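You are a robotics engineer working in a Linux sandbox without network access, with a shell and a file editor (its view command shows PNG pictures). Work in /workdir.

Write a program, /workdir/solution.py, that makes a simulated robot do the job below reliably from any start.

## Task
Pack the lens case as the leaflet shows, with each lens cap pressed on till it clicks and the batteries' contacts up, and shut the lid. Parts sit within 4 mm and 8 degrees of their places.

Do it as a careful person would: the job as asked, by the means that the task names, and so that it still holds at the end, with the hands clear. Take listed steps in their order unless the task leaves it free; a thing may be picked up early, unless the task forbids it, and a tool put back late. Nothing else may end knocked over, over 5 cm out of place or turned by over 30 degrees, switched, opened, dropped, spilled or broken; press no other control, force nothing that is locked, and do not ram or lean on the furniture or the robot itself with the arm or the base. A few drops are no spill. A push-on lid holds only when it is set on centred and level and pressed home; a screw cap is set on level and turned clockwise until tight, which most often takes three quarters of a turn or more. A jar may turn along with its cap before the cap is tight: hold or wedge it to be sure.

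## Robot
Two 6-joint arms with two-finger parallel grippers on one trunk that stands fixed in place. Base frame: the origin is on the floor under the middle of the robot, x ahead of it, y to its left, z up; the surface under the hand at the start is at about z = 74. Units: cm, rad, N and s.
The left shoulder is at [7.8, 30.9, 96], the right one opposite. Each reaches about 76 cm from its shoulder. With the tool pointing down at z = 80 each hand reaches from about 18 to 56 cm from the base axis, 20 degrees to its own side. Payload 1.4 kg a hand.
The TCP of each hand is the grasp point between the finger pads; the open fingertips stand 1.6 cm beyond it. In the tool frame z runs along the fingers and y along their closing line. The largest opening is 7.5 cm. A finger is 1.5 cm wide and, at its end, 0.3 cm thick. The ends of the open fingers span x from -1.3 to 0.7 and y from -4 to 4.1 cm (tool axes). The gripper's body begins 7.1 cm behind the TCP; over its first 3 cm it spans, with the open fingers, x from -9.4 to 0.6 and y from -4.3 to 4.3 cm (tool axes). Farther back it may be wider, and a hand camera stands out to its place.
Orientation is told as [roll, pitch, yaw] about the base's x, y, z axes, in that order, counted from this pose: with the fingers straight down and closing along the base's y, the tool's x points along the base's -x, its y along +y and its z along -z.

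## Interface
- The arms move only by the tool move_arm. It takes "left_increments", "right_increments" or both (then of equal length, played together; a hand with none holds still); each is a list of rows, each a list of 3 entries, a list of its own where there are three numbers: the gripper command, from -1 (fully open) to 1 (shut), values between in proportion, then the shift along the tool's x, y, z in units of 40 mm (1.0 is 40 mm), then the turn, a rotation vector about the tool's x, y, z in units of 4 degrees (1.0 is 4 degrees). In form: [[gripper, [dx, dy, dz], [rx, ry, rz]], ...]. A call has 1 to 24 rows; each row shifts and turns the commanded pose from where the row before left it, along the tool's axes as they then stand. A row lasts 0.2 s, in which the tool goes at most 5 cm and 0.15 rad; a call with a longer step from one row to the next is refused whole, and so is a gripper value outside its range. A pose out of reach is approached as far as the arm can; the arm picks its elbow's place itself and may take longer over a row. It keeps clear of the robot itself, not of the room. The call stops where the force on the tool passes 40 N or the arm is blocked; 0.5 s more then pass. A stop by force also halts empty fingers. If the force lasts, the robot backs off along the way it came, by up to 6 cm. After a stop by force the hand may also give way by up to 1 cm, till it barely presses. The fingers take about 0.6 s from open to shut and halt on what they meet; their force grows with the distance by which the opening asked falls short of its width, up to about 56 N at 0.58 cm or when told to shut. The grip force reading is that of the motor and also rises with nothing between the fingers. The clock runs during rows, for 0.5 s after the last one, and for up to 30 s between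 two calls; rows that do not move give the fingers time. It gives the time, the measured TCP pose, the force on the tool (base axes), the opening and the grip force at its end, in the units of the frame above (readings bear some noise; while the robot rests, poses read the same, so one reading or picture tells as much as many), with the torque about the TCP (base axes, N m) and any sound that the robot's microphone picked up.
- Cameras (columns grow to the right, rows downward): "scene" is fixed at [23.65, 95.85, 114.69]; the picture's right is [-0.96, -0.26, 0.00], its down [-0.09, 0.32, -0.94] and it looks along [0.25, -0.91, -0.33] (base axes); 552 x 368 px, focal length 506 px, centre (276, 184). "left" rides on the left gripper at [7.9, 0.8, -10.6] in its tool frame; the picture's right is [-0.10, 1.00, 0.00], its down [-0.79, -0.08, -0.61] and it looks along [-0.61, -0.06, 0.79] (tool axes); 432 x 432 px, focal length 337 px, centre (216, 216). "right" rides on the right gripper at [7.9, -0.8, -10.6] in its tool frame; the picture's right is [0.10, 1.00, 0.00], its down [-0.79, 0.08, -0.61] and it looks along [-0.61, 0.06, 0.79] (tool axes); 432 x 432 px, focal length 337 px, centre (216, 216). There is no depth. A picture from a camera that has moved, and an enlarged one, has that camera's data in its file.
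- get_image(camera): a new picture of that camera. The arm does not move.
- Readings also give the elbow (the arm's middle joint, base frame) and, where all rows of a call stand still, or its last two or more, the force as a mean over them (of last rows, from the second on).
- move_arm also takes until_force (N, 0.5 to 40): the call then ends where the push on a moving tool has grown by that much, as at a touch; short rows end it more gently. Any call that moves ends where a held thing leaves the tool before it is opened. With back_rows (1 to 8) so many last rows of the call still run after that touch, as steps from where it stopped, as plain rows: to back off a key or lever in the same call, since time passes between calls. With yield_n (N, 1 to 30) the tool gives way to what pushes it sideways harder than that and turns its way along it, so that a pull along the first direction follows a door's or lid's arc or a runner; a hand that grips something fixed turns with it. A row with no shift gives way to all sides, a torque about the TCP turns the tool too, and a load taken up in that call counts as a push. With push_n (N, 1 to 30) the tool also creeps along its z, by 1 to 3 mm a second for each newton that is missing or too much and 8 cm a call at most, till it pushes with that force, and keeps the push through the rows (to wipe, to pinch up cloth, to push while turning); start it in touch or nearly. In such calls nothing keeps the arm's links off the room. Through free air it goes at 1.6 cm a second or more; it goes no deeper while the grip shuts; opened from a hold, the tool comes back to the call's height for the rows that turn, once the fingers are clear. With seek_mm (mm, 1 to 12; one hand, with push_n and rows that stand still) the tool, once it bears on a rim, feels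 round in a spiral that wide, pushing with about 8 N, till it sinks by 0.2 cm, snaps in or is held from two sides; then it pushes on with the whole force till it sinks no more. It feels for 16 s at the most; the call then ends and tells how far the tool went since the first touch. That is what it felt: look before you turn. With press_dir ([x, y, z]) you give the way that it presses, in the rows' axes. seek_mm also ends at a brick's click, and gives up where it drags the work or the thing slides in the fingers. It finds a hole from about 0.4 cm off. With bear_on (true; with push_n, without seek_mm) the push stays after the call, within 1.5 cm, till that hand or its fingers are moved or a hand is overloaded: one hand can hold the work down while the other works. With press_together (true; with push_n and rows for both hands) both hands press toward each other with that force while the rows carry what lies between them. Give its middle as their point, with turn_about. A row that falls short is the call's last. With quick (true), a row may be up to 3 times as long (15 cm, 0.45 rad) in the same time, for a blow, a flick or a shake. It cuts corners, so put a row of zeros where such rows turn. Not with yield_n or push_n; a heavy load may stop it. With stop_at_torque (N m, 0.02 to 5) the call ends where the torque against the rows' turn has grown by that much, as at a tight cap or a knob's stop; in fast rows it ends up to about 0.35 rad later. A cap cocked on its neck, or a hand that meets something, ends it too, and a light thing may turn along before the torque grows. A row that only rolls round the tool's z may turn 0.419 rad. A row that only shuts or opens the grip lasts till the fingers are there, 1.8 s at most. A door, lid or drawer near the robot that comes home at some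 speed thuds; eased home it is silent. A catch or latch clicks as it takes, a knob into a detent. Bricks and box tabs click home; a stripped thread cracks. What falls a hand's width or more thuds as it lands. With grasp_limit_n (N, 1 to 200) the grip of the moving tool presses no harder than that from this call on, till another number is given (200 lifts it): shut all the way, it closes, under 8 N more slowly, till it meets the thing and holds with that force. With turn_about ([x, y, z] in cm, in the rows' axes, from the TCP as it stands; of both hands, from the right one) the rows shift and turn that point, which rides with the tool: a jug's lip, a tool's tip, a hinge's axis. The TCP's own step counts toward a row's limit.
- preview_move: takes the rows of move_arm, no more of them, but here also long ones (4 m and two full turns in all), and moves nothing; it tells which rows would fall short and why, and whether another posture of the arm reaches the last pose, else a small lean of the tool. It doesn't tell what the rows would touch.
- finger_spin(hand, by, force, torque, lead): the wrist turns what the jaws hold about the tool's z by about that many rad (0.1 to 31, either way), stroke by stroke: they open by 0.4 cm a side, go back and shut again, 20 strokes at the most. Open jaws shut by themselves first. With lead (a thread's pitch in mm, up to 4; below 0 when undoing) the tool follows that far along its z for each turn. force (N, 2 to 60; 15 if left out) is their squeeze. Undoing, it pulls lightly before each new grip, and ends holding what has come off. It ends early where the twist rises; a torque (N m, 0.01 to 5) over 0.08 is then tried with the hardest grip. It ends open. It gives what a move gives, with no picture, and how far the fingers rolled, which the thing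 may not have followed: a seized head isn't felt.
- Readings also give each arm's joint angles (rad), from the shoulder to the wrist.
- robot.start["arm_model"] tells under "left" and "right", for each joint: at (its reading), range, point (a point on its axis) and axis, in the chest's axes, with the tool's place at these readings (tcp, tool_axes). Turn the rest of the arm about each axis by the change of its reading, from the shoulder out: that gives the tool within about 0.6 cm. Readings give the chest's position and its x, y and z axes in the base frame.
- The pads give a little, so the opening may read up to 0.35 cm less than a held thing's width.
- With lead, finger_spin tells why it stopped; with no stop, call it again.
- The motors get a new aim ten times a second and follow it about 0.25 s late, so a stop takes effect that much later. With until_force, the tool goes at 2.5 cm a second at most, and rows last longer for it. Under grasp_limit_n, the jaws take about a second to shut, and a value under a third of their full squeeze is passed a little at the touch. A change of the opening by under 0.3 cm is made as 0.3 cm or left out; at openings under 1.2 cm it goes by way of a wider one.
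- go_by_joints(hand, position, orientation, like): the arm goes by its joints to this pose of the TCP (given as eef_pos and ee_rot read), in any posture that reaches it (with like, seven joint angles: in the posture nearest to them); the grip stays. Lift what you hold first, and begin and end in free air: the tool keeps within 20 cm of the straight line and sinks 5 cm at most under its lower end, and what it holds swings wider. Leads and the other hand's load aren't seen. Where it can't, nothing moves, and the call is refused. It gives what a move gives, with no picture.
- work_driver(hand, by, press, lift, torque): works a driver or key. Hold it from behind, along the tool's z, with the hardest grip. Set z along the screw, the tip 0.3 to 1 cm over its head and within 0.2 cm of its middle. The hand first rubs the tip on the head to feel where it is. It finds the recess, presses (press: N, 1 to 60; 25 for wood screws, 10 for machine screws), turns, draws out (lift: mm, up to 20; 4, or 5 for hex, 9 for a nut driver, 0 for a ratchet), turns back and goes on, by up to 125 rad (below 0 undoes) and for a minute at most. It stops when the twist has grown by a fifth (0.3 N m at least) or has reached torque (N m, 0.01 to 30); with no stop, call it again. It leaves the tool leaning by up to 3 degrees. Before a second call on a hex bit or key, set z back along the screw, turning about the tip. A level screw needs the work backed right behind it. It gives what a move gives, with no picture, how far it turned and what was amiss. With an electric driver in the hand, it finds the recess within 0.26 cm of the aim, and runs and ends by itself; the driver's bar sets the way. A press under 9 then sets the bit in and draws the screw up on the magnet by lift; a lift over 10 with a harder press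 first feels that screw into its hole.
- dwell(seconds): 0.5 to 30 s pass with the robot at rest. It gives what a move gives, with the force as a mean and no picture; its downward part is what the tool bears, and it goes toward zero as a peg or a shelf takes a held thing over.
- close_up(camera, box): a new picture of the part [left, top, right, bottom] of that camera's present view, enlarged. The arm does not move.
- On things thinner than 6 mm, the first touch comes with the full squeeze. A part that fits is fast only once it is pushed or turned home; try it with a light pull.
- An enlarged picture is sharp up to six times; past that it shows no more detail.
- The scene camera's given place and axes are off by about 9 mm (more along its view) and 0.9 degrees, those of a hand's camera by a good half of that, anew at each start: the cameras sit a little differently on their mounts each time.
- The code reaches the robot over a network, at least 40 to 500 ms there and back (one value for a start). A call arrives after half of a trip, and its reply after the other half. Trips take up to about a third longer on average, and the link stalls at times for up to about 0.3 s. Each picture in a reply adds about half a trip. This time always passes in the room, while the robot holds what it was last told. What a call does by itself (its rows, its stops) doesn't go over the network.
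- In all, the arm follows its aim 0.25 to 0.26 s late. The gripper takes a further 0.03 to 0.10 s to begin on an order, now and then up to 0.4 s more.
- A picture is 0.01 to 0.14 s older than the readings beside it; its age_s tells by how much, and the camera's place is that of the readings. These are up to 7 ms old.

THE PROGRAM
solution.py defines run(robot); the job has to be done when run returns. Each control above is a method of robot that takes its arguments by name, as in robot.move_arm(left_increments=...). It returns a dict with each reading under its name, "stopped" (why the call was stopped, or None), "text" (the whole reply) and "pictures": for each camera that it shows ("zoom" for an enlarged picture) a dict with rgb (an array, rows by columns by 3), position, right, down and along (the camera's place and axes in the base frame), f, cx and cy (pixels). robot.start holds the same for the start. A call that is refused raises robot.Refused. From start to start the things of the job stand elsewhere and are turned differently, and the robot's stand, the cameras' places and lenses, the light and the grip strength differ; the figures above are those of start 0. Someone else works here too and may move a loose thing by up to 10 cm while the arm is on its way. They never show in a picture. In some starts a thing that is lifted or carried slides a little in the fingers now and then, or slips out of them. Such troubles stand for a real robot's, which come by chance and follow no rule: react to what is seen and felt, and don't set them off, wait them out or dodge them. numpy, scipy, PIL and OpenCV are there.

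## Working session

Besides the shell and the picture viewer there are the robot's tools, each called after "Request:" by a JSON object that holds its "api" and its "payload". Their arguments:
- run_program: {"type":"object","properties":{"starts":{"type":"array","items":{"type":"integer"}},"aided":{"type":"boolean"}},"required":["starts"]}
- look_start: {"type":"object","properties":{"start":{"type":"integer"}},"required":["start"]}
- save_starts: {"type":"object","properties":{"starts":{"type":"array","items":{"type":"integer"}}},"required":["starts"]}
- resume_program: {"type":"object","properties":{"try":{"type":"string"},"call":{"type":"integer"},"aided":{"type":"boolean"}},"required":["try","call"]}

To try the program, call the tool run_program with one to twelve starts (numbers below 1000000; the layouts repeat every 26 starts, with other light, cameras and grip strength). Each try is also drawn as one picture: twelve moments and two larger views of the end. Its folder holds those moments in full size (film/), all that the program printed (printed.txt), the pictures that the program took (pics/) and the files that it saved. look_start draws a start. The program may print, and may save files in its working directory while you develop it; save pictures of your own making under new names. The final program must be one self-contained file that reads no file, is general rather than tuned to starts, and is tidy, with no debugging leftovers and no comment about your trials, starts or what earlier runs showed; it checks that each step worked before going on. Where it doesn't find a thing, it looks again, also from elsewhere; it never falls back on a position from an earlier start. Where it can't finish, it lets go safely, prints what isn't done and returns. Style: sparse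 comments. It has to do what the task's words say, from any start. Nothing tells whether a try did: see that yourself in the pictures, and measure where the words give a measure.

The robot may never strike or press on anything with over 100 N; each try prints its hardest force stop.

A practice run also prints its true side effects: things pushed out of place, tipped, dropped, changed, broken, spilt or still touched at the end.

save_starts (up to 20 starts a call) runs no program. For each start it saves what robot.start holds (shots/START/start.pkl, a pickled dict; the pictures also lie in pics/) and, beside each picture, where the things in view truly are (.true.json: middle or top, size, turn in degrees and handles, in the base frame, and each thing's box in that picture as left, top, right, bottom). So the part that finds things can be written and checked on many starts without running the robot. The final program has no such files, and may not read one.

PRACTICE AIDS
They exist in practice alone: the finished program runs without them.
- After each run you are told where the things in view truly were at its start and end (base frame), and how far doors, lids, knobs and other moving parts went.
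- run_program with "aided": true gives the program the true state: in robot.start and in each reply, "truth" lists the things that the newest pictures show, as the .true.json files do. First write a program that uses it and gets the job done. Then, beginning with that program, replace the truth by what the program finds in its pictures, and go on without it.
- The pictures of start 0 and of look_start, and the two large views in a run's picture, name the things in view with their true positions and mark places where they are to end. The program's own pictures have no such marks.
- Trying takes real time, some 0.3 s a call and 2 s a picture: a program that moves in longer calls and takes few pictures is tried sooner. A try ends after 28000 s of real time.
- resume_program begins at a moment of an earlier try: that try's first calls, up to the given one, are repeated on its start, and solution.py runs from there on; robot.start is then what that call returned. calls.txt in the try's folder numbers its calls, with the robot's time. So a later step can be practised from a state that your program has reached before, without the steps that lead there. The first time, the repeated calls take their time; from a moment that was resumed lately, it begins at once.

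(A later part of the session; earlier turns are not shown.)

```bash
cd /workdir; cat src/e_body.py src/f_arm.py src/g_look.py
```

```text
# The arms' shape as balls (x, y, z, radius), and paths that keep it clear of things.

def balls(a, b, count):
    return np.linspace(a, b, count)


FINGER = np.vstack([balls((0.45, 0.15, 1.45, 0.2), (0.35, 0.35, -1.2, 0.35), 5),
                    balls((-0.4, 0.12, 1.45, 0.17), (-1.7, 0.15, 0.15, 0.2), 3),
                    balls((-2.5, 0.2, -0.8, 0.25), (-4.8, 0.3, -3.4, 0.3), 4),
                    balls((0.15, 0.6, -2.3, 0.6), (-0.4, 1.4, -5.3, 1.3), 3),
                    balls((-1.2, 0.3, -1.2, 0.35), (-3.2, 0.9, -4.8, 0.9), 3),
                    balls((-6.3, 0.4, -4.1, 0.4), (-9.1, 0.5, -4.8, 0.5), 3),
                    balls((-3.5, 1.2, -6.5, 1.3), (-8.3, 1.0, -6.5, 1.2), 3)])
PALM = np.vstack([balls((x, -2.9, -8.4, 2.1), (x, 2.9, -8.4, 2.1), 3) for x in (-1, -4.4, -7.8)]
                 + [balls((-4.4, 0, -11.5, 3.6), (-4.4, 0, -16.6, 3.6), 3),
                    balls((1.5, 0, -12.3, 1.3), (5.5, 0, -12.3, 1.3), 3), [[8.5, 0, -11.5, 2.3]]])
WRIST_BALLS = np.array([[0, 0, 0, 4.5], [0, 0, 4, 4], [-4, 0, WRIST, 4], [3, 0, WRIST, 3.5]])
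FORE_BALLS = balls((0, 0, 0, 5), (0, 0, FORE - 4, 4), 6)
UPPER_BALLS = balls((0, 0, 8, 5), (0, 0, UPPER - 5, 5), 3)
STAND = [Solid(shift(), (-20, 14), (-45, 45), (0, 91), owner='stand')]


def hand_balls(width):
    finger = FINGER + [0, width / 2, 0, 0]
    return np.vstack([finger, finger * [1, -1, 1, 1], PALM])


def part_balls(thing, hold):
    """A held part's rims, in the tool frame."""
    x, y, z = thing.size
    rim = oblong(0, 0, 0, x, y, 1.0)[0] if thing.period else circle(0, 0, 0, x / 2, 14)[0]
    points = apply(hold, np.vstack([rim + EZ * h for h in np.linspace(0, z, int(z / 2) + 2)] + [0 * EZ]))
    return np.c_[points, np.zeros(len(points))]


class Trouble(Exception):
    """A step didn't go as planned; the caller may try again."""


LEVER = np.array([40, 40, 32, 22, 18, 10])
RANDOM = np.random.default_rng(0)


class Arm:
    def __init__(self, robot, world, side):
        self.robot, self.world, self.side = robot, world, side
        self.name = 'left' if side > 0 else 'right'
        self.heard = ''
        self.read(robot.start)
        self.aim = fk(side, self.q)
        self.grip, self.held, self.hold, self.other = -1.0, None, None, None
        self.lens = robot.start['pictures'][self.name]
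        self.park = np.array([0.75 * side, -0.3, 1.75, 1.48, 0, 0])

    def read(self, reply):
        roll, pitch, yaw = reply[self.name + '_ee_rot']
        self.q = ik(self.side, shift(*reply[self.name + '_eef_pos']) @ turn(2, yaw) @ turn(1, pitch) @ turn(0, roll) @ DOWN)
        self.width, self.force = reply[self.name + '_gripper_width'], np.array(reply[self.name + '_ft_force'])
        self.stopped = reply['stopped']
        self.heard += ''.join(line for line in reply['text'].splitlines() if line.startswith('heard'))

    def tool_at(self, q):
        return self.world.calibration.tool(self.side, q)

    def joints(self, T):
        return self.world.calibration.joints(self.side, T)

    @property
    def tool(self):
        return self.tool_at(self.q)

    @property
    def mount(self):
        return self.world.calibration.mount(self.side)

    def frames(self, q):
        cal = self.world.calibration
        return [cal.base(self.side) @ T for T in links(self.side, q + cal.errors(self.side)[0])]

    def solids(self, q):
        upper, fore, wrist, tool = self.frames(q)
        return [Solid(upper, (-5, 5), (-5, 5), (-10, UPPER + 4)), Solid(fore, (-5, 5), (-5, 5), (0, FORE + 4)),
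                Solid(wrist, (-8, 6), (-5, 5), (0, WRIST + 4)), Solid(tool, (-10, 11), (-7, 7), (-17, 5))]

    def gaps(self, q, solids, width=None, load=None):
        """For each posture, the distance from the solids (4 at most) and the height over the table."""
        hand = hand_balls(self.width if width is None else width)
        shapes = UPPER_BALLS, FORE_BALLS, WRIST_BALLS, hand if load is None else np.vstack([hand, load])
        points = np.concatenate([apply(T, s[:, :3]) for T, s in zip(self.frames(q), shapes)], -2)
        radii = np.broadcast_to(np.concatenate([s[:, 3] for s in shapes]), points.shape[:-1]).ravel()
        shape, points = points.shape[:-1], points.reshape(-1, 3)
        low, gap = points[:, 2] - radii, np.full(len(points), 4.0)
        for solid in solids:
            near = np.flatnonzero(low < solid.pose[2, 3] + np.abs(solid.pose[2, :3]) @ solid.half + 4)
            near = near[norm(points[near] - solid.pose[:3, 3]) < norm(solid.half) + radii[near] + 4]
            gap[near] = np.minimum(gap[near], solid.distance(points[near]) - radii[near])
        return np.stack([gap.reshape(shape).min(-1), low.reshape(shape).min(-1) - TABLE], -1)

    def obstacles(self, skip=()):
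        return self.world.solids((self.held, *skip)) + STAND + self.other.solids(self.other.q)

    @property
    def load(self):
        return None if self.held is None else part_balls(self.held, self.hold)

    def play(self, poses, rest=1, **options):
        """Commands the tool through poses as the readings would give them. Says if it went without a stop."""
        poses = list(poses)
        poses += (poses[-1:] or [self.aim]) * rest
        for start in range(0, len(poses), 24):
            rows = []
            for T in poses[start:start + 24]:
                step, self.aim = to_twist(inv(self.aim) @ T), T
                rows.append([self.grip, (step[:3] / 4).tolist(), (step[3:] / (4 * DEG)).tolist()])
            self.read(self.robot.move_arm(**{self.name + '_increments': rows}, **options))
            if self.stopped:
                self.aim = fk(self.side, self.q)
                return False
        return True

    def line(self, T, step=1.0, rest=1, **options):
        """Straight to the true pose T. The aim stays where it is put, so that a push can be taken back."""
        goal = fk(self.side, self.joints(T))
        way = np.r_[goal[:3, 3] - self.aim[:3, 3], to_twist(inv(self.aim) @ goal)[3:]]
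        count = int(max(norm(way[:3]) / step, norm(way[3:]) / min(0.06 * step + 0.02, 0.14))) + 1
        poses = [shift(*way[:3] * k) @ self.aim @ from_twist(np.r_[0, 0, 0, way[3:] * k])
                 for k in np.arange(1, count + 1) / count]
        return self.play(poses, rest, **options)

    def go(self, T, step=1.0):
        """Straight through free air; the joints' sag and friction are taken up into the aim."""
        if not self.line(T, step):
            raise Trouble(f'the {self.name} hand met something')
        self.aim = fk(self.side, self.q)

    def push(self, T, force, step=0.5):
        return self.line(self.tool_at(loaded(self.side, self.joints(T), force)), step, 2)

    def settle(self, T, within, height=0.15):
        """Nudges the hand till it rests at T; the joints stick and slip by about a millimetre."""
        for _ in range(12):
            error = T[:3, 3] - self.tool[:3, 3]
            askew = to_twist(inv(self.tool) @ T)[3:] * [1, 1, 0.6]
            if norm(askew) > 1.2 * DEG or norm(error) > 0.4:
                self.go(T)
            elif norm(error[:2]) > within or abs(error[2]) > height:
                error *= [1, 1, abs(error[2]) > height / 2]
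                self.play([shift(*error * 0.75) @ self.aim], 0)
            else:
                break
        self.aim = fk(self.side, self.q)

    def set_width(self, width, rows=1, **options):
        self.grip = float(np.clip(1 - width / 3.75, -1, 1))
        self.play([], rows, **options)

    def route(self, goal, solids):
        """Postures to pass on the way. Margins shrink toward an end that is itself close to something."""
        load, ends = self.load, np.array([self.q, goal])
        at_ends = self.gaps(ends, solids, load=load)

        def free(a, b):
            qs = np.linspace(a, b, int(norm((b - a) * LEVER) / 1.3) + 2)
            away = norm((qs[:, None] - ends) * LEVER)[..., None]
            need = np.minimum((at_ends - 0.15 + away * [0.15, 0.3]).min(1), [2.5, 8.0])
            return (self.gaps(qs, solids, load=load) >= need).all()

        trees = [[ends[0]]], [[ends[1]]]
        found = free(*ends) and [ends[0], ends[1]]
        for spread in np.linspace(3, 22, 14):
            if found:
                break
            vias = ends[0] + (ends[1] - ends[0]) * RANDOM.uniform(-0.2, 1.2, (150, 1)).clip(0, 1)
            vias = np.clip(vias + RANDOM.normal(0, spread, vias.shape) / LEVER, Q_LOW, Q_HIGH)
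            vias = vias[(self.gaps(vias, solids, load=load) > np.minimum(at_ends.min(0) + 1, [2.5, 8])).all(1)]
            for via in sorted(vias, key=lambda v: norm((ends - v) * LEVER).sum())[:16]:
                joined = [next((path + [via] for path in sorted(tree, key=lambda p: norm((p[-1] - via) * LEVER))[:2]
                                if free(path[-1], via)), None) for tree in trees]
                if all(joined):
                    found = joined[0] + joined[1][-2::-1]
                    break
                for tree, path in zip(trees, joined):
                    tree += [path] if path else []
        if not found:
            raise Trouble(f'no way for the {self.name} arm')
        for k in range(len(found) - 2, 0, -1):
            if free(found[k - 1], found[k + 1]):
                del found[k]
        return found

    def travel(self, goal, skip=()):
        solids = self.obstacles(skip)
        path, poses = self.route(goal, solids), []
        for a, b in zip(path, path[1:]):
            qs = np.linspace(a, b, int(norm((b - a) * LEVER) * 3) + 2)
            Ts, room = fk(self.side, qs), self.gaps(qs, solids, load=self.load).min(1)
            steps = inv(Ts[:-1]) @ Ts[1:]
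            turns = Rotation.from_matrix(steps[:, :3, :3]).magnitude()
            time = np.r_[0, np.cumsum(np.maximum(norm(steps[:, :3, 3]), 29 * turns) / np.clip(0.6 + 0.85 * room[1:], 1, 4))]
            shares = np.interp(np.linspace(0, time[-1], int(time[-1]) + 2)[1:], time, np.linspace(0, 1, len(qs)))
            poses += list(fk(self.side, a + (b - a) * np.r_[shares, 1][:, None]))
        if not self.play(poses):
            raise Trouble(f'the {self.name} arm met something')
        self.aim = fk(self.side, self.q)

    def look(self, points=None):
        """A picture; given points, an enlarged one of the square that holds them."""
        if points is None:
            picture = self.robot.get_image(camera=self.name)['pictures'][self.name]
        else:
            whole = self.lens
            X = apply(inv(self.tool @ self.mount), points)
            uv = X[:, :2] / np.maximum(X[:, 2:], 1) * whole['f'] + [whole['cx'], whole['cy']]
            size = len(whole['rgb'])
            side = int(np.clip(np.ptp(uv, axis=0).max(), size / 6, size))
            left, top = np.clip((uv.min(0) + uv.max(0) - side) / 2, 0, size - side).astype(int).tolist()
            picture = self.robot.close_up(camera=self.name, box=[left, top, left + side, top + side])['pictures']['zoom']
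        return View(picture, self)

    def sees(self, q, points, solids):
        """Which points lie, from each posture, in the part of the picture that the fingers leave free."""
        cameras = self.tool_at(q) @ self.mount
        X = apply(inv(cameras), points)
        u, v = np.abs(X[..., 0] / X[..., 2]), X[..., 1] / X[..., 2]
        shown = (X[..., 2] > 8) & (v > -0.56) & ((u < 0.56) & (v < -0.16) | (u < 0.17) & (v < 0.22))
        return shown & self.world.in_sight(cameras[..., None, :3, 3], points + 0 * X, solids=solids, margin=0.5)

    def postures(self, count):
        q = RANDOM.uniform([-1.25, -0.6, 0.5, 0.3, -0.9, -1.95], [1.25, 1.3, 2.3, 1.48, 0.9, 1.95], (count, 6))
        tool = fk(self.side, q)
        return q[(np.abs(tool[:, 2, 3] - 95) < 12) & (tool[:, 2, 2] < -0.55) & (tool[:, 0, 3] > 20)]

    def go_to_best(self, q, cost):
        """Goes to the cheapest of these postures that is well clear of everything and can be got to."""
        q = q[np.argsort(cost)[:min(400, np.isfinite(cost).sum())]]
        for goal in q[(self.gaps(q, self.obstacles(), load=self.load) > [3, 8.5]).all(1)][:4]:
            try:
                self.route(goal, self.obstacles())
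            except Trouble:
                continue
            self.travel(goal)
            return True
        return False


# Finding things.

SWEEP = [(heading, *joints) for headings, joints in (((0.4, 0, -0.4, -0.8), (-0.2, 1.8, 1.48, 0, 0)),
                                                     ((-0.8, -0.4, 0, 0.4), (0.25, 1.25, 1.48, 0, 0)),
                                                     ((0.2, -0.15, -0.5, -0.85), (0.58, 0.92, 1.45, -0.25, 1.57)))
         for heading in headings]
CELLS = np.c_[tuple(grid(np.arange(23, 78, 2.5), np.arange(-55, 56, 2.5), [TABLE + 1.4]))]


class Lookout:
    def __init__(self, robot):
        self.world = World()
        self.arms = [Arm(robot, self.world, side) for side in (-1, 1)]
        self.arms[0].other, self.arms[1].other = self.arms[::-1]

    def use(self, arm):
        if norm((arm.other.q - arm.other.park) * LEVER) > 4:
            arm.other.travel(arm.other.park)

    def view(self, arm, points=None):
        view = arm.look(points)
        view.hide_gripper()
        return view

    def survey(self):
        world, views, fingers = self.world, [], []
        for arm in self.arms:
            arm.go(shift(z=max(102 - arm.tool[2, 3], 0)) @ arm.tool, 2.5)
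        for arm in self.arms:
            self.use(arm)
            own = []
            for q in SWEEP:
                arm.travel(np.array(q) * [arm.side, 1, 1, 1, arm.side, arm.side])
                own.append(arm.look())
            fingers.append(copy.copy(own[0]))
            fingers[-1].log = np.mean([view.log for view in own], 0)
            world.see_fingers(fingers[-1])
            for view in own:
                view.hide_gripper()
            views += own
        if not (world.search_case(views[::2]) or world.search_case(views[1::2])):
            raise Trouble('the case was not found')
        world.calibrate(views, fingers)
        world.search_leaflet(views)
        for arm in self.arms[::-1]:
            self.use(arm)
            for roll in (-1.0, 0.0, 1.0):
                views += self.view_of(arm, apply(world.case, CASE_EDGES.place[::5]), ('case',), 30, roll)
        world.calibrate(views, fingers)
        world.search_leaflet(views)
        self.search([t for t in world.parts if t.kind != 'filter'] + [world.rack], views)

    def view_of(self, arm, points, skip, distance, roll=None):
        """Moves to where the points show well and takes a picture: a list of one view, or of none."""
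        q, middle = arm.postures(6000), points.mean(0)
        q = q[arm.sees(q, middle[None], [])[:, 0]]
        ray = (arm.tool_at(q) @ arm.mount)[:, :3, 3] - middle
        shown = arm.sees(q, points, self.world.solids(skip)).mean(1)
        cost = 12 * (1 - shown) + np.abs(norm(ray) - distance) / 5 + np.abs(np.arccos(unit(ray)[:, 2]) - 0.45) * 4
        cost += norm((q - arm.q) * LEVER) / 40 if roll is None else 2 * np.abs(q[:, 5] - roll) + np.abs(q[:, 4])
        return [self.view(arm)] if arm.go_to_best(q, np.where(shown > 0.25, cost, np.inf)) else []

    def cover(self, view):
        eye = view.pose[:3, 3]
        shown = np.isfinite(view.colours(shift(), CELLS)[:, 0]) & self.world.in_sight(eye, CELLS, margin=1.0)
        return shown * np.clip((55 - norm(CELLS - eye)) / 25, 0, 0.8)

    def search(self, things, views=(), near=None):
        """Looks from ever new places, at what has been seen least, until the things are found and confirmed."""
        world, fits, views = self.world, [], list(views)
        wanted = np.ones(len(CELLS)) if near is None else 0.03 + (norm(CELLS[:, :2] - near[:2]) < 12)
        wanted = wanted * np.clip((76 - np.minimum(*[norm(CELLS[:, :2] - [6, y]) for y in (30, -30)])) / 8, 0, 1)
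        for _ in range(25):
            for view in views:
                fits += world.sightings(view, [t for t in things if t.pose is None])
                wanted *= 1 - self.cover(view)
            for thing, votes in world.assign(fits, things):
                place = thing.pose[:2, 3]
                if votes < 0.9 and not self.confirm(thing):
                    thing.pose, fits = None, [f for f in fits if f.thing.name != thing.name
                                              or norm(f.world[:2, 3] - place) > 1.5]
            if all(t.pose is not None for t in things):
                return True
            wanted *= np.min([s.distance(CELLS) for s in world.solids()], 0) > 1
            views = self.view_most(wanted)
        return False

    def view_most(self, wanted):
        big, options = [s for s in self.world.solids() if isinstance(s.owner, str)], []
        cells = np.argsort(-wanted)[:250]
        for arm in self.arms:
            if arm.held is None:
                q = arm.postures(3000)
                q = q[(arm.gaps(q, arm.obstacles()) > [3, 8.5]).all(1)]
                reach = norm(CELLS[cells] - (arm.tool_at(q) @ arm.mount)[:, None, :3, 3])
                gain = (arm.sees(q, CELLS[cells], big) * np.clip((55 - reach) / 25, 0, 0.8)) @ wanted[cells]
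                options.append((gain.max() * (1.3 if norm(arm.q - arm.park) > 0.2 else 1), arm, q, gain))
        _, arm, q, gain = max(options, key=lambda option: option[0])
        self.use(arm)
        return [self.view(arm)] if arm.go_to_best(q, -gain) else []

    def confirm(self, thing):
        arms = sorted(self.arms, key=lambda arm: -arm.side * thing.pose[1, 3])
        for arm in (arms[0], arms[0] if abs(thing.pose[1, 3]) > 20 else arms[1]):
            self.use(arm)
            if self.view_of(arm, thing.solid().corners(), (thing,), 24) and self.inspect(arm, thing):
                return True
        return False

    def inspect(self, arm, thing, within=1.2):
        """Refines a standing thing's pose from an enlarged picture; False if it isn't there."""
        world = self.world
        seen = world.rack if thing.kind == 'filter' else thing
        fit = world.refit(self.view(arm, seen.solid().corners(within)), seen, seen.pose, within)
        if fit is None or fit.merit < 0.35:
            return False
        world.move(seen, level(fit.world, fit.world[2, 3]))
        return True
```

```bash
cd /workdir; cat src/h_plan.py src/i_hands.py src/j_job.py
```

```text
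# Choosing grips. A grip is the tool's pose in the part's frame; grips are tabled by yaw and by tilt of the hand.

TILTS = np.radians(np.arange(-16, 57, 8))
BITE = {'lens': 1.1, 'cap': 1.15, 'filter': 1.3, 'battery': 1.5}
SQUEEZE = {'lens': 40, 'cap': 50, 'filter': 25, 'battery': 35}
Carry = namedtuple('Carry', 'cost arm part grip pose seat')


def cheapest(options):
    return min(options, key=lambda option: option[0])


def grips(part):
    yaws = np.arange(0, 2 * np.pi - 0.01, np.pi / 2 if part.period else np.pi / 10)
    pad = part.size[2] - BITE[part.kind] + 0.5 * np.cos(TILTS) + 0.65 * np.abs(np.sin(TILTS))
    return turn(2, yaws)[:, None] @ shift(z=pad) @ turn(1, -TILTS) @ DOWN @ shift(z=-1.1)


def breadth(part, grip):
    if part.period:
        return np.abs(grip[..., :2, 1]) @ part.size[:2]
    return part.size[0] - 0.62 * (part.kind == 'lens') + 0 * grip[..., 0, 0]


def hover(tool, height):
    """The tool drawn back, halfway between straight up and along its fingers."""
    way = EZ - tool[..., :3, 2]
    return shift(*np.moveaxis(way / way[..., 2:] * np.asarray(height)[..., None], -1, 0)) @ tool


def hover_height(tool):
    return np.maximum(TABLE + 8.6 - tool[..., 2, 3], 3.5)


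def strain(arm, stations, solids, width):
    """How awkward it is to work through each column of tool poses; infinite where it can't be done."""
    q = arm.joints(np.array(stations))
    room, cost = slack(q).min(0), np.full(q.shape[1:-1], np.inf)
    for opening in np.unique(np.round(width, 1)):
        rows = (room > 0.03) & (np.round(width, 1) == opening)
        if rows.any():
            gap, height = np.moveaxis(arm.gaps(q[:, rows], solids, opening).min(0), -1, 0)
            cost[rows] = np.where((gap > 0.3) & (height > 0.15), 0.5 / np.clip(gap, 0.3, 2), np.inf)
    tilt = np.arccos(np.clip(-stations[0][..., 2, 2], -1, 1))
    return cost + 0.06 / (np.abs(room) + 0.04) + (tilt / 0.6) ** 2 + 0.4 * q[0, ..., 4] ** 2 + 0.12 * q[0, ..., 5] ** 2


def pick_strain(arm, part, pose, solids):
    tool = pose @ grips(part)
    stations = [tool, shift(z=2.5) @ tool] + [hover(tool, k * hover_height(tool)) for k in (0.5, 1)]
    return strain(arm, stations, solids, np.minimum(breadth(part, grips(part)) + 1.7, 7.5))


def rise(part):
    return 3.0 if part.kind == 'cap' else DEPTH + 3.5


def place_strain(arm, part, pose, solids):
    tool = pose @ grips(part)
    cost = strain(arm, [shift(z=k * rise(part)) @ tool for k in (0, 0.5, 1)], solids, breadth(part, grips(part)) + 1.0)
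    if part.kind == 'cap':
        # A hand that gives way sideways when it presses down would drag the cap off centre.
        q = arm.joints(tool)
        give = (fk(arm.side, loaded(arm.side, q, EZ)) - fk(arm.side, q))[..., :3, 3]
        cost += (np.arccos(unit(give)[..., 2]) / 0.55) ** 2
    return cost


def best_carry(arm, part, picks, places, pose, seat=None):
    """The cheapest grip that suits both ends, with the part turned in its place as that needs."""
    count = len(picks)
    total = picks[:, None] + places[None]
    if part.period:
        total[(np.arange(count)[:, None] + np.arange(count)) % 2 == 1] = np.inf
    pick, place, tilt = np.unravel_index(total.argmin(), total.shape)
    return Carry(total.min(), arm, part, grips(part)[pick, tilt], pose @ turn(2, (place - pick) * 2 * np.pi / count), seat)


# Shutting the lid: the open fingers straddle its edge and ride along with it.

def straddle(edge, heading, slant, roll):
    """The tool in the lid's frame, pointing along heading in the lid's plane and by slant down through it."""
    half, sin, cos = LID_DEPTH / 2, np.abs(np.sin(slant)), np.cos(slant)
    depth = half * sin + 1.7
    aside = np.sign(slant) * ((half + depth * sin) / cos - half * cos) / 2
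    frame = shift(edge[..., 0], edge[..., 1], half) @ turn(2, heading) @ turn(1, slant)
    return frame @ shift(depth - 1.6, 0, aside) @ turn(1, np.pi / 2) @ turn(2, roll)


def lid_path(case, way, angles):
    """Tool poses at the lid's angles. A way holds the point on the edge, its inward heading, the hand's own
    heading and slant at the start and at the end, and its roll."""
    x, y, inward, veer0, veer1, slant0, slant1, roll = [c[..., None] for c in np.moveaxis(way, -1, 0)]
    share = np.clip((LID_OPEN - angles) / (LID_OPEN - 0.15), 0, 1)
    return lid_frame(case, angles) @ straddle(np.stack([x, y], -1), inward + veer0 + (veer1 - veer0) * share,
                                              slant0 + (slant1 - slant0) * share, roll)


def plan_lid(arm, world, case, skip=()):
    """The cheapest way for this arm to lead the lid down: (cost, arm, way)."""
    edges = [(x, -LID_LENGTH, np.pi / 2) for x in (-13, -9, -5, 5, 9, 13)] + [(-15.5, -15, 0), (15.5, -15, np.pi)]
    veers = span(0.7, 0.35)
    k, *rest = grid(range(len(edges)), veers, veers, span(0.6, 0.2), [0.45, 0.58], [-np.pi / 2, np.pi / 2])
    ways, angles = np.c_[(np.array(edges)[k], *rest)], np.linspace(world.lid, 0.08, 7)
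    tools = lid_path(case, ways, angles)
    q = arm.joints(np.concatenate([tools[:, :1] @ shift(z=-5), tools], 1))
    room = slack(q).min(1)
    cost = 0.1 / (np.abs(room) + 0.05) + np.square(ways[:, 3:6]).sum(1) + np.abs(np.diff(q, axis=1)).max((1, 2))
    best = np.argsort(np.where(room > 0.04, cost, np.inf))[:min(300, (room > 0.04).sum())]
    solids = world.solids(('lid', *skip), case) + STAND
    for station, angle in enumerate(np.r_[angles[0], angles]):
        if len(best):
            rest, lid = [arm.gaps(q[best, station], s, 7.5) for s in (solids, case_solids(case, angle)[2:])]
            best = best[(rest > [-0.3 if station == len(angles) else 0.5, 1]).all(1) & (lid[:, 0] > 0.1)]
    return (cost[best[0]], arm, ways[best[0]]) if len(best) else (np.inf, arm, None)


# Sliding the case: the shut fingers stand in an empty pocket and pull. It trails like a sledge.

CASE_CENTRE, CASE_GYRATION, PIN_DEPTH = np.array([0, 2.0]), 13.0, 1.8
Drag = namedtuple('Drag', 'arm pocket way length poses')


def trail(case, pocket, ways, steps):
    """The case's pose after each centimetre for which the pocket is pulled along each of the ways."""
    point, yaw, poses = (case @ np.r_[pocket, 0, 1])[:2], np.full(len(ways), yaw_of(case)), []
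    lever = pocket - CASE_CENTRE
    for step in range(1, steps + 1):
        r = turn(2, yaw)[:, :2, :2] @ lever
        yaw = yaw + (r[:, 0] * ways[:, 1] - r[:, 1] * ways[:, 0]) / (CASE_GYRATION ** 2 + lever @ lever)
        poses.append(flat(*(point + step * ways).T, yaw, FOAM) @ shift(*-pocket))
    return np.stack(poses, 1)


def pin_poses(arm, point):
    """Tool poses, by roll and tilt, with the shut fingers' ends at a point of the foam's plane, sunk into it."""
    heading = np.arctan2(point[1] - 30 * arm.side, point[0] - 6)
    lean = flat(*point[:2], heading, FOAM - PIN_DEPTH) @ turn(2, span(0.5, 0.5))[:, None] @ turn(1, -TILTS[1:-1])
    return lean[:, :, None] @ DOWN @ turn(2, span(1.6, 0.8)) @ shift(z=-1.6)


def pin_strain(arm, world, case, pocket, skip=()):
    tool = pin_poses(arm, case @ np.r_[pocket, 0, 1])
    stations = [hover(tool, height) for height in (PIN_DEPTH + 1, PIN_DEPTH + 5)]
    cost = strain(arm, stations, world.solids(skip, case) + STAND, np.zeros(tool.shape[:-2]))
    return np.where(slack(arm.joints(tool)) > 0.03, cost, np.inf)


def clearance(cases, solid):
    """How far an upright solid stays from the case and its open lid, for many poses of the case."""
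    corners = solid.corners()
    points = np.vstack([corners, (corners + np.roll(corners, 2, 0)) / 2, (corners + np.roll(corners, 4, 0)) / 2])
    local = apply(inv(cases), points)
    return np.min([s.distance(local).min(-1) for s in case_solids(shift())], 0)


# Taking things and putting them down.

class Hands(Lookout):
    def pick(self, carry):
        arm, part, grip = carry.arm, carry.part, carry.grip
        self.use(arm)
        across, expected = breadth(part, grip), part.pose
        arm.set_width(min(across + 1.7, 7.5), grasp_limit_n=SQUEEZE[part.kind])
        tool = expected @ grip
        arm.travel(arm.joints(hover(tool, hover_height(tool))))
        if not self.inspect(arm, part):
            self.lose(part)
        if norm(part.pose[:2, 3] - expected[:2, 3]) > 1:
            raise Trouble(f'the {part.name} has moved')
        tool = part.pose @ grip
        arm.go(hover(tool, BITE[part.kind] + 0.6))
        arm.settle(hover(tool, BITE[part.kind] + 0.6), 0.25, 0.4)
        arm.go(tool, 0.6)
        arm.settle(tool, 0.15, 0.12)
        arm.set_width(0, 6)
        if abs(arm.width - across + 0.1) > 0.4:
            arm.set_width(min(across + 1.7, 7.5), 3)
            raise Trouble(f'the grip on the {part.name} failed')
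        arm.held, arm.hold, arm.held_width = part, inv(arm.tool) @ part.pose, arm.width
        arm.go(shift(z=2.5) @ arm.tool, 0.5)
        self.check_hold(arm)

    def lose(self, part):
        thing = self.world.rack if part.kind == 'filter' else part
        self.lost, thing.pose = thing.pose[:3, 3], None
        raise Trouble(f'the {thing.name} is not where it was')

    def check_hold(self, arm, view=None):
        """Finds how the part sits in the fingers; it may have slid or swung about the pads."""
        part = arm.held
        view = view or self.view(arm, part.solid(arm.tool @ arm.hold).corners(0.6))

        def fit_from(hold):
            R = np.kron(np.eye(2), hold[:3, :3])
            spread = R.T @ doubt(0.2, 0.15, 0.2, 0.02, 0.04, 0.03) @ R
            return Fit(view, part.model, inv(arm.mount) @ hold, (0.4, 0.25, 0.12, 0.06), spread)

        fit = fit_from(arm.hold)
        if fit.support < 0.7:
            x, z, pitch = grid(span(0.6, 0.12), span(0.96, 0.12), span(24 * DEG, 3 * DEG))
            holds = shift(x, 0, z + 1.1) @ turn(1, pitch) @ shift(z=-1.1) @ arm.hold
            other = fit_from(holds[match(view, part.model, view.tool @ holds, 0.1).argmax()])
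            fit = other if other.count > 1.3 * fit.count else fit
        if fit.support > 0.4:
            arm.hold = arm.mount @ fit.pose
        part.pose = arm.tool @ arm.hold

    def tool_for(self, arm, pose, planned):
        """The tool's pose that puts the held part at pose, turned as near to the planned one as the part allows."""
        tool = pose @ inv(arm.hold)
        error = wrap(yaw_of(planned @ turn(2, np.pi / 2)) - yaw_of(tool @ turn(2, np.pi / 2)))
        return pose @ turn(2, error - wrap(error, arm.held.period) if arm.held.period else error) @ inv(arm.hold)

    def sight(self, arm, seat):
        """The held part's place, as the hand's camera has it from here."""
        world, part = self.world, arm.held
        part.pose = arm.tool @ arm.hold
        case = world.see_case(self.view(arm).without([part.solid()]))
        if case is None:
            self.unseen += 1
            case = world.case
        if part.kind != 'cap':
            self.check_hold(arm)
            return case @ seat
        lens = world.part('lens', part.colour)
        lens.pose = case @ lens.seat
        view = self.view(arm, np.vstack([part.solid().corners(0.4), DEPTH * EZ + lens.solid().corners(0.3)[:20]]))
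        self.check_hold(arm, view)
        view = view.without([part.solid()])
        fit = Fit(view, world.unhidden(view, lens.model, lens.pose, (lens, part)) or lens.model, inv(view.pose) @ lens.pose,
                  (0.35, 0.2, 0.1, 0.06), doubt(0.15, 0.15, 0.04, 0.003, 0.003, 0.001))
        return (fit.world if fit.support > 0.5 else lens.pose) @ inv(lens.seat) @ seat

    def insert(self, carry):
        world, arm, part = self.world, carry.arm, carry.part
        depth = CAP_DEPTH if part.kind == 'cap' else DEPTH
        goal, self.unseen = world.case @ carry.seat, 0

        def target(up):
            return shift(z=up) @ self.tool_for(arm, goal, carry.pose @ carry.grip)

        def height():
            return (inv(goal) @ arm.tool @ arm.hold)[2, 3]

        arm.travel(arm.joints(target(rise(part))))
        goal = self.sight(arm, carry.seat)
        for attempt, nudge in enumerate((0, 0, -0.2, 0.2, 0)):
            if slack(arm.joints(target(0))) < 0 or lean_of(inv(carry.pose @ carry.grip) @ target(0)) > 12 * DEG:
                raise Trouble(f'the {part.name} has swung in the fingers')
            arm.go(target(depth + 1))
            arm.settle(target(depth + 1), 0.2, 0.3)
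            goal = shift(*nudge * unit(arm.tool[:3, 0] * [1, 1, 0])) @ self.sight(arm, carry.seat)
            if self.unseen > attempt + 1:
                world.case_lost = True
                raise Trouble('the case is not where it was')
            arm.go(target(depth + 0.45), 0.3)
            arm.settle(target(depth + 0.45), 0.1, 0.2)
            if (self.press_on if part.kind == 'cap' else self.slide_in)(arm, target, height):
                arm.line(shift(z=-0.2) @ arm.tool, 0.6)
                self.let_go(arm, 1.0)
                part.seat = carry.seat
                arm.go(shift(z=4) @ arm.tool)
                return
            arm.line(arm.tool, 0.6)
            arm.go(shift(z=depth + 1.2 - height()) @ arm.tool, 0.5)
            self.check_hold(arm)
        raise Trouble(f'the {part.name} does not go in')

    def slide_in(self, arm, target, height):
        arm.line(target(DEPTH - 1.8), 0.25)
        if height() < DEPTH - 0.7:
            arm.line(target(-0.7), 0.3)
        if 0.5 <= height() < DEPTH - 0.7:
            arm.push(target(0), -6 * EZ)
        return height() < 0.5

    def press_on(self, arm, target, height):
        """Presses straight down till the cap clicks; one that stays on the lens's rim is felt round it first."""
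        arm.heard = ''
        arm.line(target(CAP_DEPTH - 0.5), 0.2)
        arm.push(target(height()), -5 * EZ)
        if height() > CAP_DEPTH - 0.35:
            down = {'press_dir': (-arm.tool[2, :3]).tolist()}
            if arm.play([], 3, push_n=12, seek_mm=4, **down):
                arm.play([shift(z=-0.3 * k) @ arm.aim for k in (1, 2, 3)], 0, until_force=0.5)
        for force in (11, 17, 24):
            if 'snap' not in arm.heard and height() < CAP_DEPTH - 0.35:
                arm.push(target(height()), -force * EZ)
        return 'snap' in arm.heard

    def let_go(self, arm, room):
        arm.set_width(min(arm.width + room, 7.5), 2)
        arm.held.pose, arm.held = arm.tool @ arm.hold, None
        arm.aim = fk(arm.side, arm.q)

    def set_down(self, carry):
        arm, part = carry.arm, carry.part

        def target(up):
            return shift(z=up) @ self.tool_for(arm, carry.pose, carry.pose @ carry.grip)

        arm.travel(arm.joints(target(2.5)))
        self.check_hold(arm)
        arm.go(target(0.6), 0.6)
        arm.settle(target(0.6), 0.4, 0.25)
        arm.line(target(-0.7), 0.25)
        arm.line(shift(z=-0.15) @ arm.tool, 0.4)
        self.let_go(arm, 1.8)
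        part.pose = level(part.pose, TABLE)
        arm.go(hover(arm.tool, hover_height(arm.tool)), 0.7)
        if not self.inspect(arm, part):
            self.lose(part)

    def carry(self, carry):
        self.pick(carry)
        (self.set_down if carry.seat is None else self.insert)(carry)

    def drag(self, drag):
        world, arm = self.world, drag.arm
        self.use(arm)
        arm.set_width(0, 3)
        costs = [pin_strain(arm, world, case, drag.pocket) for case in (world.case, drag.poses[-1])]
        choice = np.unravel_index(np.argmin(sum(costs)), costs[0].shape)

        def pin(way):
            return pin_poses(arm, (world.case @ np.r_[drag.pocket, 0, 1])[:2] + way * drag.way)[choice]

        def gone():
            return (arm.tool @ shift(z=1.6) - pin(0) @ shift(z=1.6))[:2, 3] @ drag.way

        arm.travel(arm.joints(hover(pin(0), PIN_DEPTH + 5)))
        world.see_case(self.view(arm))
        for up in (PIN_DEPTH + 0.6, 0):
            arm.go(hover(pin(0), up), 0.7)
            arm.settle(hover(pin(0), up), 0.4, 0.3)
        end, force = drag.length + (1.5 if drag.pocket[1] > 0 else 0.7), 0.0
        for _ in range(30):
            before = gone()
            if before > end - 0.4 or force > 26 or arm.tool[2, 3] > pin(before)[2, 3] + 1.2:
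                break
            arm.push(pin(min(before + 1.5, end)), force * np.r_[drag.way, 0], 0.7)
            force = max(force + 3 * (min(1.3, end - before) - gone() + before), 0)
        share = int(np.clip(gone() - end + drag.length - 0.5, 0, len(drag.poses) - 1))
        arm.line(shift(*-0.5 * drag.way) @ arm.tool, 0.7)
        arm.aim = fk(arm.side, arm.q)
        world.calibration.put_case(drag.poses[share], 1.5)
        world.case_lost = True
        arm.go(hover(arm.tool, PIN_DEPTH + 5))

    def find_case(self):
        """Looks for the case where it is thought to be, then all around."""
        world, views = self.world, []
        for arm in sorted(self.arms, key=lambda arm: norm(arm.q - arm.park), reverse=True) * 2:
            self.use(arm)
            points = apply(world.case, CASE_EDGES.place[::5])
            for view in self.view_of(arm, points, ('case',), 30 + 4 * len(views)):
                views.append(view)
                world.calibration.put_case(world.case, 1.5)
                if world.see_case(view) is not None or len(views) > 1 and world.search_case(views):
                    world.case_lost = False
                    return
        raise Trouble('the case was not found')

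    def lower_lid(self, arm, way):
        world = self.world
        self.use(arm)
        arm.set_width(7.5, 3)
        tools = lid_path(world.case, way, np.linspace(world.lid, 0.08, 36))
        arm.travel(arm.joints(tools[0] @ shift(z=-5)))
        for back in (2.5, 0):
            arm.go(tools[0] @ shift(z=-back), 0.7)
            arm.settle(tools[0] @ shift(z=-back), 0.3, 0.3)
        if not arm.play(fk(arm.side, arm.joints(tools))):
            raise Trouble('the lid does not come down')
        out = (world.case @ turn(2, way[2]))[:3, 0]
        arm.line(shift(*-2.2 * out - 0.4 * EZ) @ tools[-1], 0.2)
        world.lid = 0.0
        arm.go(shift(*-1.5 * out + 6 * EZ) @ arm.tool)


# Deciding what to do next.

KINDS = 'lens', 'cap', 'filter', 'battery'
EASY = 4.0


class Packer(Hands):
    def around(self, part, case=None, skip=()):
        """The solids to stay clear of while handling a part; a cap is to touch its lens."""
        lens = self.world.part('lens', part.colour) if part.kind == 'cap' else None
        return self.world.solids((part, *skip) + (lens,) * (lens is not None and lens.seat is not None), case) + STAND

    def picks(self, part, pose, solids):
        return {arm: pick_strain(arm, part, pose, solids) for arm in self.arms}

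    def places(self, part, case, solids):
        return [(arm, seat, place_strain(arm, part, case @ seat, solids))
                for arm in self.arms for seat in self.world.free_seats(part)]

    def direct(self, part, picks, places, case):
        return cheapest(best_carry(arm, part, picks[arm], table, case @ seat, seat) for arm, seat, table in places)

    def aside(self, part, picks, places, cases=()):
        """The best spot on the table from which to take the part again, clear of the case at any of these poses."""
        solids = self.world.solids((part,)) + STAND + [s for case in cases for s in case_solids(case)]
        spots = flat(*RANDOM.uniform([26, -50, 0], [55, 50, np.pi], (600, 3)).T)
        room = np.min([s.distance(spots[:, :3, 3] + EZ * z) for s in solids for z in (1, 5)], 0) - part.size[:2].max() / 2
        options = [Carry(np.inf, None, part, None, None, None)]
        for k in np.flatnonzero(room > 2.5)[:45]:
            there = self.picks(part, spots[k], solids)
            first = cheapest(best_carry(arm, part, picks[arm], there[arm], spots[k]) for arm in picks)
            second = self.direct(part, there, places, self.world.case).cost if places else 0
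            options.append(first._replace(cost=first.cost + second + 3 / room[k] + norm(spots[k, :3, 3] - part.pose[:3, 3]) / 80))
        return cheapest(options)

    def next_carry(self, part):
        """Straight to its seat, or first to a spot where the same or the other hand can take it better."""
        solids, case = self.around(part), self.world.case
        picks, places = self.picks(part, part.pose, solids), self.places(part, case, solids)
        direct = self.direct(part, picks, places, case)
        least = min(table.min() for _, _, table in places)
        if direct.cost < least + EASY - 1.5 * (part.kind == 'cap') or not np.isfinite(least + min(map(np.min, picks.values()))):
            return direct
        relay = self.aside(part, picks, places)
        return direct if direct.cost < relay.cost + 10 * (part.kind == 'filter') else relay

    def troubles(self, case, shut_in):
        """Checks, as functions, of all that has to be in reach with the case at this pose."""
        world, loose = self.world, self.world.loose()
        filled = [p.solid(case @ seat) for p in loose if p.kind != 'cap' for seat in p.seats()]

        def can_take(part):
            solids = self.around(part, case, [p for p in loose if p.kind != 'filter'])
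            return any(pick_strain(arm, part, part.pose, solids).min() < EASY + 1 for arm in self.arms)

        def can_place(part):
            solids = self.around(part, case, loose)
            for seat in world.free_seats(part):
                near = [s for s in filled if norm(s.pose[:2, 3] - (case @ seat)[:2, 3]) > 1]
                if not any(place_strain(arm, part, case @ seat, solids + near).min() < EASY for arm in self.arms):
                    return False
            return True
        return can_take, can_place
```

```bash
cd /workdir; cat dev/dbg.py dev/feas.py dev/build.py dev/par.sh dev/sh.py dev/lib.py dev/x3.py dev/x4.py
```

```text
# ---- development appendix ----
import time as _time, pickle as _pickle, traceback as _tb, os as _os
np.set_printoptions(precision=2,suppress=True,linewidth=200)
class Spy:
    def __init__(s,r): s.r=r;s.start=r.start;s.Refused=r.Refused;s.n=0;s.t=0;s.truth={};s.last=r.start;s.note(r.start)
    def note(s,x):
        s.now=x.get('truth') or getattr(s,'now',[])
        new={}
        for t in x.get('truth') or []: new.setdefault(t['name'],[]).append(t)
        for n,l in new.items():
            s.truth[n]=l+[o for o in s.truth.get(n,[]) if n=='camera battery' and len(l)<2 and norm(np.subtract(o['centre'],l[0]['centre']))>3][:1]
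    def __getattr__(s,name):
        def f(**k):
            x=getattr(s.r,name)(**k);s.n+=1;s.t=x.get('t',s.t);s.note(x)
            if 't' in x: s.last=x
            if name!='get_image' and name!='close_up' and JOB is not None:
                for a in JOB.arms:
                    if a.name+'_increments' in k:
                        c=copy.copy(a);c.read(x);rows=k[a.name+'_increments']
                        print(s.n,round(s.t,1),a.name,len(rows),'at',c.tool[:3,3],'off',fk(a.side,c.q)[:3,3]-a.aim[:3,3],'F',c.force,'w',c.width,{q:v for q,v in k.items() if 'incr' not in q},file=open('trace.txt','a'))
                        if len(k)>1: print('   ',x['text'][:600].replace('\n',' | '),file=open('trace.txt','a'))
            for l in x['text'].splitlines():
                if any(w in l.lower() for w in('sound','heard','click','thud','left the','slip')): log('TEXT',l[:200])
            if x.get('stopped'): log('STOP',x['stopped'][:130])
            if x.get('pictures'): s.pic=list(x['pictures'].values())[0]
            return x
        return f
SPY=None;JOB=None
def log(*a): print(f'[{SPY.n} {SPY.t:.0f}s]',*a,flush=True)
def tname(t): return {'lens':f'{t.colour}-ringed lens','cap':f'{t.colour} lens cap','battery':'camera battery','rack':'filter rack','filter':f'{t.colour} filter'}[t.kind]
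def true_case():
    c=SPY.truth['lens case'][0];return flat(*c['centre'][:2],c['yaw']*DEG,FOAM)@shift(y=1.3)
def true_poses(t): return [flat(*x['centre'][:2],x['yaw']*DEG,x['foot_top_z'][0]) for x in SPY.truth.get(tname(t),[])]
def true_err(t):
    if t.pose is None: return 'none'
    if not true_poses(t) or 'lens case' not in SPY.truth: return '?'
    G=JOB.world.case@inv(true_case());return round(float(min(norm((G@P)[:2,3]-t.pose[:2,3]) for P in true_poses(t))),2)
_vi=View.__init__
def _v(s,p,a): _vi(s,p,a);s.rgb=np.asarray(p['rgb']);s.n=SPY.n
View.__init__=_v
def snap(v,items,tag):
    im=np.ascontiguousarray((255*(v.rgb/255.)**.7).astype(np.uint8));im[np.isnan(v.log[...,0])&(np.indices(im.shape[:2]).sum(0)%12==0)]=0
    for m,T,idx in items:
        for pts,col in((m.place[m.facing(inv(T)[:3,3])],(255,0,255)),(m.place[idx] if len(idx) else m.place[:0],(0,255,255))):
            uv=v.pixels(apply(T,pts))
            for p in uv[np.isfinite(uv[:,0])]:
                if abs(p).max()<3000: cv2.circle(im,(int((p[0]-.5)*16),int((p[1]-.5)*16)),14,col,-1,16,4)
    cv2.putText(im,f'{v.n} {tag}',(4,424),0,0.5,(255,255,0),1,16);_os.makedirs('dbg',exist_ok=True);cv2.imwrite(f'dbg/{v.n:04d}_{tag.split()[0]}.jpg',im[...,::-1])
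_fi=Fit.__init__
def _f(s,view,model,*a,**k): _fi(s,view,model,*a,**k);s.model=model;view.last=s
Fit.__init__=_f
def traced(cls,name,after):
    old=getattr(cls,name)
    def new(s,*a,**k):
        r=old(s,*a,**k);after(s,r,*a,**k);return r
    setattr(cls,name,new)
def _refit(s,r,view,thing,pose,within):
    f=getattr(view,'last',None);tag=f'refit {thing.name} '+(f'm{r.merit:.2f} s{r.support:.2f} moved {r.world[:3,3]-pose[:3,3]}' if r else 'NONE')
    snap(view,[(f.model,f.pose,f.index)] if f else [],tag);log(tag)
traced(World,'refit',_refit)
def save_state(j,fn=None):
    w=j.world;_pickle.dump(dict(x=w.calibration.x,P=w.calibration.P,leaflet=w.leaflet,lid=w.lid,things=[(t.pose,t.packed) for t in w.parts+[w.rack]],truth=SPY.truth,n=SPY.n,
        lens={a.name:a.lens for a in j.arms},grip=[a.grip for a in j.arms]),open(fn or f'state{SPY.n}.pkl','wb'));log('saved state')
def load_state(cls,robot,fn):
    global SPY,JOB
    S=_pickle.load(open(fn,'rb'));SPY=Spy(robot);SPY.start=dict(robot.start,pictures=S['lens']);SPY.n=S['n'];SPY.truth=S['truth'];JOB=j=cls(SPY);w=j.world
    w.calibration.x,w.calibration.P,w.leaflet,w.lid,w.case_known=S['x'],S['P'],S['leaflet'],S['lid'],True
    for t,(p,k) in zip(w.parts+[w.rack],S['things']): t.pose,t.packed=p,k
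    for a,g in zip(j.arms,S['grip']): a.grip=g
    return j
STRESS=lambda part,attempt: shift()
def _report(s,arm,part,goal):
    arm.look();P=min([inv(true_case()@s.seat(part))@P for P in true_poses(part)],key=lambda P:norm(P[:3,3]))
    log('  est',(inv(goal)@arm.tool@arm.hold)[:3,3],'TRUE',P[:3,3],'yaw',round(wrap(yaw_of(P),np.pi)/DEG),[t['tilt'] for t in SPY.truth[tname(part)]],'F',arm.force)
Hands.report=_report
_ch=Hands.check_hold
def _check(s,arm,view=None):
    old=arm.hold;view=view or s.view(arm,arm.held.solid(arm.tool@arm.hold).corners(0.6));r=_ch(s,arm,view);f=view.last;new=arm.hold
    snap(view,[(f.model,f.pose,f.index)],f'hold s{f.support:.2f} n{f.count}')
    top=shift(z=arm.held.size[2]-0.5) if arm.held else shift()
    log(f'hold s{f.support:.2f} n{f.count} w{arm.width} top',(new@top)[:3,3],'turn',to_twist(new@inv(old))[3:]/DEG);return r
Hands.check_hold=_check
from lib import *
class FakeRobot:
    start={'stopped':None,'text':'','pictures':{'left':None,'right':None}}
    for h,y in(('left',42),('right',-42)): start.update({h+'_ee_rot':[0,0,0],h+'_eef_pos':[25,y,102],h+'_gripper_width':7.5,h+'_ft_force':[0,0,0]})
def job_for(s):
    j=Packer(FakeRobot());w=j.world;th=truth_db()[s];w.calibration.put_case(true_case(th),.1);w.case_known=True
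    for t in w.parts+[w.rack]:
        c=[x for x in th if x['name']==tname(t)]
        if t.kind=='battery' and t is w.parts[-1]: c=[x for x in c if norm(np.subtract(x['centre'][:2],c[0]['centre'][:2]))>3]
        if c: t.pose=flat(*c[0]['centre'][:2],c[0]['yaw']*DEG,TABLE+RACK_FLOOR*(t.kind=='filter'))
    l=[x for x in th if x['name']=='leaflet']
    if l: w.leaflet=flat(*l[0]['centre'][:2],l[0]['yaw']*DEG)@shift(y=-6.7)
    for a in j.arms: a.q=a.park.copy()
    return j
if __name__=='__main__':
  for s in map(int,sys.argv[1:]):
    j=job_for(s);w=j.world;t0=time.process_time();take,place=j.troubles(w.case,[])
    miss=[p.name for p in w.parts if p.pose is None]
    print(s,'unknown',miss,'| take',[p.name for p in w.parts if p.pose is not None and not take(p)],'| place',[p.name for p in w.parts[:-1] if not place(p)],'| lid',[round(float(plan_lid(a,w,w.case,w.parts)[0]),1) for a in j.arms],'t%.1f'%(time.process_time()-t0),flush=True)
import sys,glob
s=''.join(open(f).read() for f in sorted(glob.glob('/workdir/src/[a-z]_*.py')))
for f in sys.argv[1:]: s+='\n\n'+open(f).read()
open('/workdir/solution.py','w').write(s);print(len(s.splitlines()),'lines')
export OMP_NUM_THREADS=1 OPENBLAS_NUM_THREADS=1
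s=$1; shift; a=(); b=(); i=0; for x in "$@"; do if (( i%2 )); then b+=($x); else a+=($x); fi; i=$((i+1)); done
python $s "${a[@]}" > /tmp/o1 2>&1 & python $s "${b[@]}" > /tmp/o2 2>&1; wait; cat /tmp/o1 /tmp/o2
import sys,glob,cv2,numpy as np
d=sys.argv[1];a,b=int(sys.argv[2]),int(sys.argv[3]);pat=sys.argv[4] if len(sys.argv)>4 else ''
F=[f for f in sorted(glob.glob(f'/workdir/runs/{d}/dbg/*{pat}*.jpg')) if a<=int(f.split('/')[-1][:4])<=b][:12]
I=[cv2.imread(f) for f in F];c=min(4,len(I));I+=[I[0]*0]*(-len(I)%c)
cv2.imwrite('/workdir/view/a.png',np.vstack([np.hstack(I[i:i+c]) for i in range(0,len(I),c)]))
import sys,glob,pickle,json,time
sys.path.insert(0,'/workdir/dev')
import numpy as np
from common import sheet,camR,load,loadpic
for _f in sorted(glob.glob('/workdir/src/[a-y]_*.py')): exec(compile(open(_f).read(),_f,'exec'))
np.set_printoptions(precision=3,suppress=True,linewidth=170)
SIDE={'left':1,'right':-1}
def rq(h,a):
    s=SIDE[h];return np.array([-s*a[0],a[1],a[3],a[4],-s*(a[5]-np.pi/2),-s*a[6]])
class FakeArm:
    def __init__(s,h): s.side=SIDE[h];s.name=h;s.dq=np.zeros(6);s.mount=camera_mount(s.side);s.q=np.zeros(6);s.width=7.5
    def tool_at(s,q): return fk(s.side,q+s.dq)
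    def view(s,l):
        s.q=rq(s.name,l['read'][s.name+'_joint angles']);s.width=l['read'][s.name+'_gripper_width'];v=View(l['pic'],s);v.rgb=l['pic']['rgb'];return v
def draw(v,items,k=1,g=0.7):
    im=(255*(v.rgb/255.)**g).astype(np.uint8);im=cv2.resize(im,None,fx=k,fy=k,interpolation=cv2.INTER_CUBIC)
    for m,T,col in items:
        uv=v.pixels(apply(T,m.place[m.facing(inv(T)[:3,3])]))
        for p in uv[np.isfinite(uv[:,0])]:
            if abs(p).max()<3000: cv2.circle(im,(int((p[0]*k-.5)*16),int((p[1]*k-.5)*16)),14,col,-1,16,4)
    return im
def survey_log(s):
    f=glob.glob(f'/workdir/runs/009_start{s}/log.pkl')+glob.glob(f'/workdir/runs/011_start{s}/log.pkl')
    return pickle.load(open(f[0],'rb')) if f else None
def truth_db():
    import os
    if os.path.exists('/workdir/dev/truth.json'): return {int(k):v for k,v in json.load(open('/workdir/dev/truth.json')).items()}
    D={}
    for s in range(26):
        th={}
        for t in load(s)[1]+[t for l in survey_log(s) or [] for t in l['truth']]: th[(t['name'],round(t['centre'][0]),round(t['centre'][1]))]=t
        D[s]=list(th.values())
    json.dump(D,open('/workdir/dev/truth.json','w'));return D
import copy
class CalArm(FakeArm):
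    def __init__(s,h,cal): s.side=SIDE[h];s.name=h;s.cal=cal
    def tool_at(s,q): return s.cal.tool(s.side,q)
    @property
    def mount(s): return s.cal.mount(s.side)
def true_case(th):
    c=[t for t in th if t['name']=='lens case'][0];return flat(*c['centre'][:2],c['yaw']*DEG,FOAM)@shift(y=1.3)
def surveyed(s,verbose=False):
    A=survey_log(s);w=World();V=[];w.F=[]
    for h in('right','left'):
        a=CalArm(h,w.calibration);L=[a.view(l) for l in A if l['cam']==h];m=copy.copy(L[0]);m.log=np.mean([x.log for x in L],0)
        if not w.see_fingers(m): print('no fingers',h)
        for v in L: v.hide_gripper()
        V+=L;w.F.append(m)
    return w,V
def tname(t): return {'lens':f'{t.colour}-ringed lens','cap':f'{t.colour} lens cap','battery':'camera battery','rack':'filter rack','filter':f'{t.colour} filter'}[t.kind]
def calibrated(s):
    w,V=surveyed(s);w.calibration.x,w.calibration.P,_=pickle.load(open(f'/tmp/cal{s}.pkl','rb'));w.case_known=True
    th=truth_db()[s];G=w.case@inv(true_case(th));T={}
    for t in th: T.setdefault(t['name'],[]).append(G@flat(*t['centre'][:2],t.get('yaw',0)*DEG))
    return w,V,T
def run(robot):
    global SPY,JOB
    SPY=Spy(robot);JOB=j=Hands(SPY);D=[]
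    a=j.arms[0];a.go(shift(z=4)@a.tool,2);a.aim=fk(a.side,a.q);a.set_width(0,4)
    def to(q):
        qa=ik(a.side,a.aim);n=int(np.abs((q-qa)*LEVER).max()/1.5)+2
        return a.play(fk(a.side,np.linspace(qa,q,n)[1:]),3)
    for k,(tilt,yaw) in enumerate(((0,0),(25,0),(10,-80),(20,-50))):
        T=flat(42,-40,-0.25,76)@turn(1,-tilt*DEG)@turn(2,-yaw*DEG*0)@DOWN@turn(2,yaw*DEG)
        to(ik(a.side,shift(z=8)@T));to(ik(a.side,T))
        for d in((0,0,-1.5),(0,0,-3),(0.6,0,-3.5),(0,0.8,-4),(-1,0,-4),(0,-0.8,-3),(0,0,1)):
            ok=to(ik(a.side,shift(*d)@T))
            D.append((a.side,k,ik(a.side,a.aim),a.q.copy(),np.array(SPY.last[a.name+'_mean force']),np.array(SPY.last[a.name+'_ft_torque']),a.force))
            log(tilt,yaw,d,fk(a.side,a.q)[:3,3]-T[:3,3],to_twist(fk(a.side,a.q)@inv(T))[3:]/DEG,D[-1][4])
        to(ik(a.side,shift(z=8)@T))
    _pickle.dump(D,open('D.pkl','wb'))
def STRESS(part,attempt):
    return shift(*{'red':(0,0.3),'yellow':(0.3,0),'green':(0,-0.3)}.get(part.colour,(0,0))) if attempt==0 else shift()
def run(robot):
    j=load_state(Hands,robot,'/workdir/runs/017_start22/state195.pkl');w=j.world
    try:
        for k in range(14):
            p=w.parts[k]
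            if p.packed or p.kind=='cap' and not w.part('lens',p.colour).packed: continue
            cost,arm,grip,planned=j.direct(p);log('PLAN',p.name,round(cost,2),arm.name,np.degrees(np.arccos(-grip[2,2])).round(),breadth(p,grip))
            if cost>99: continue
            j.pick(arm,p,grip);j.insert(arm,p,planned);save_state(j)
    except Exception: _tb.print_exc()
```

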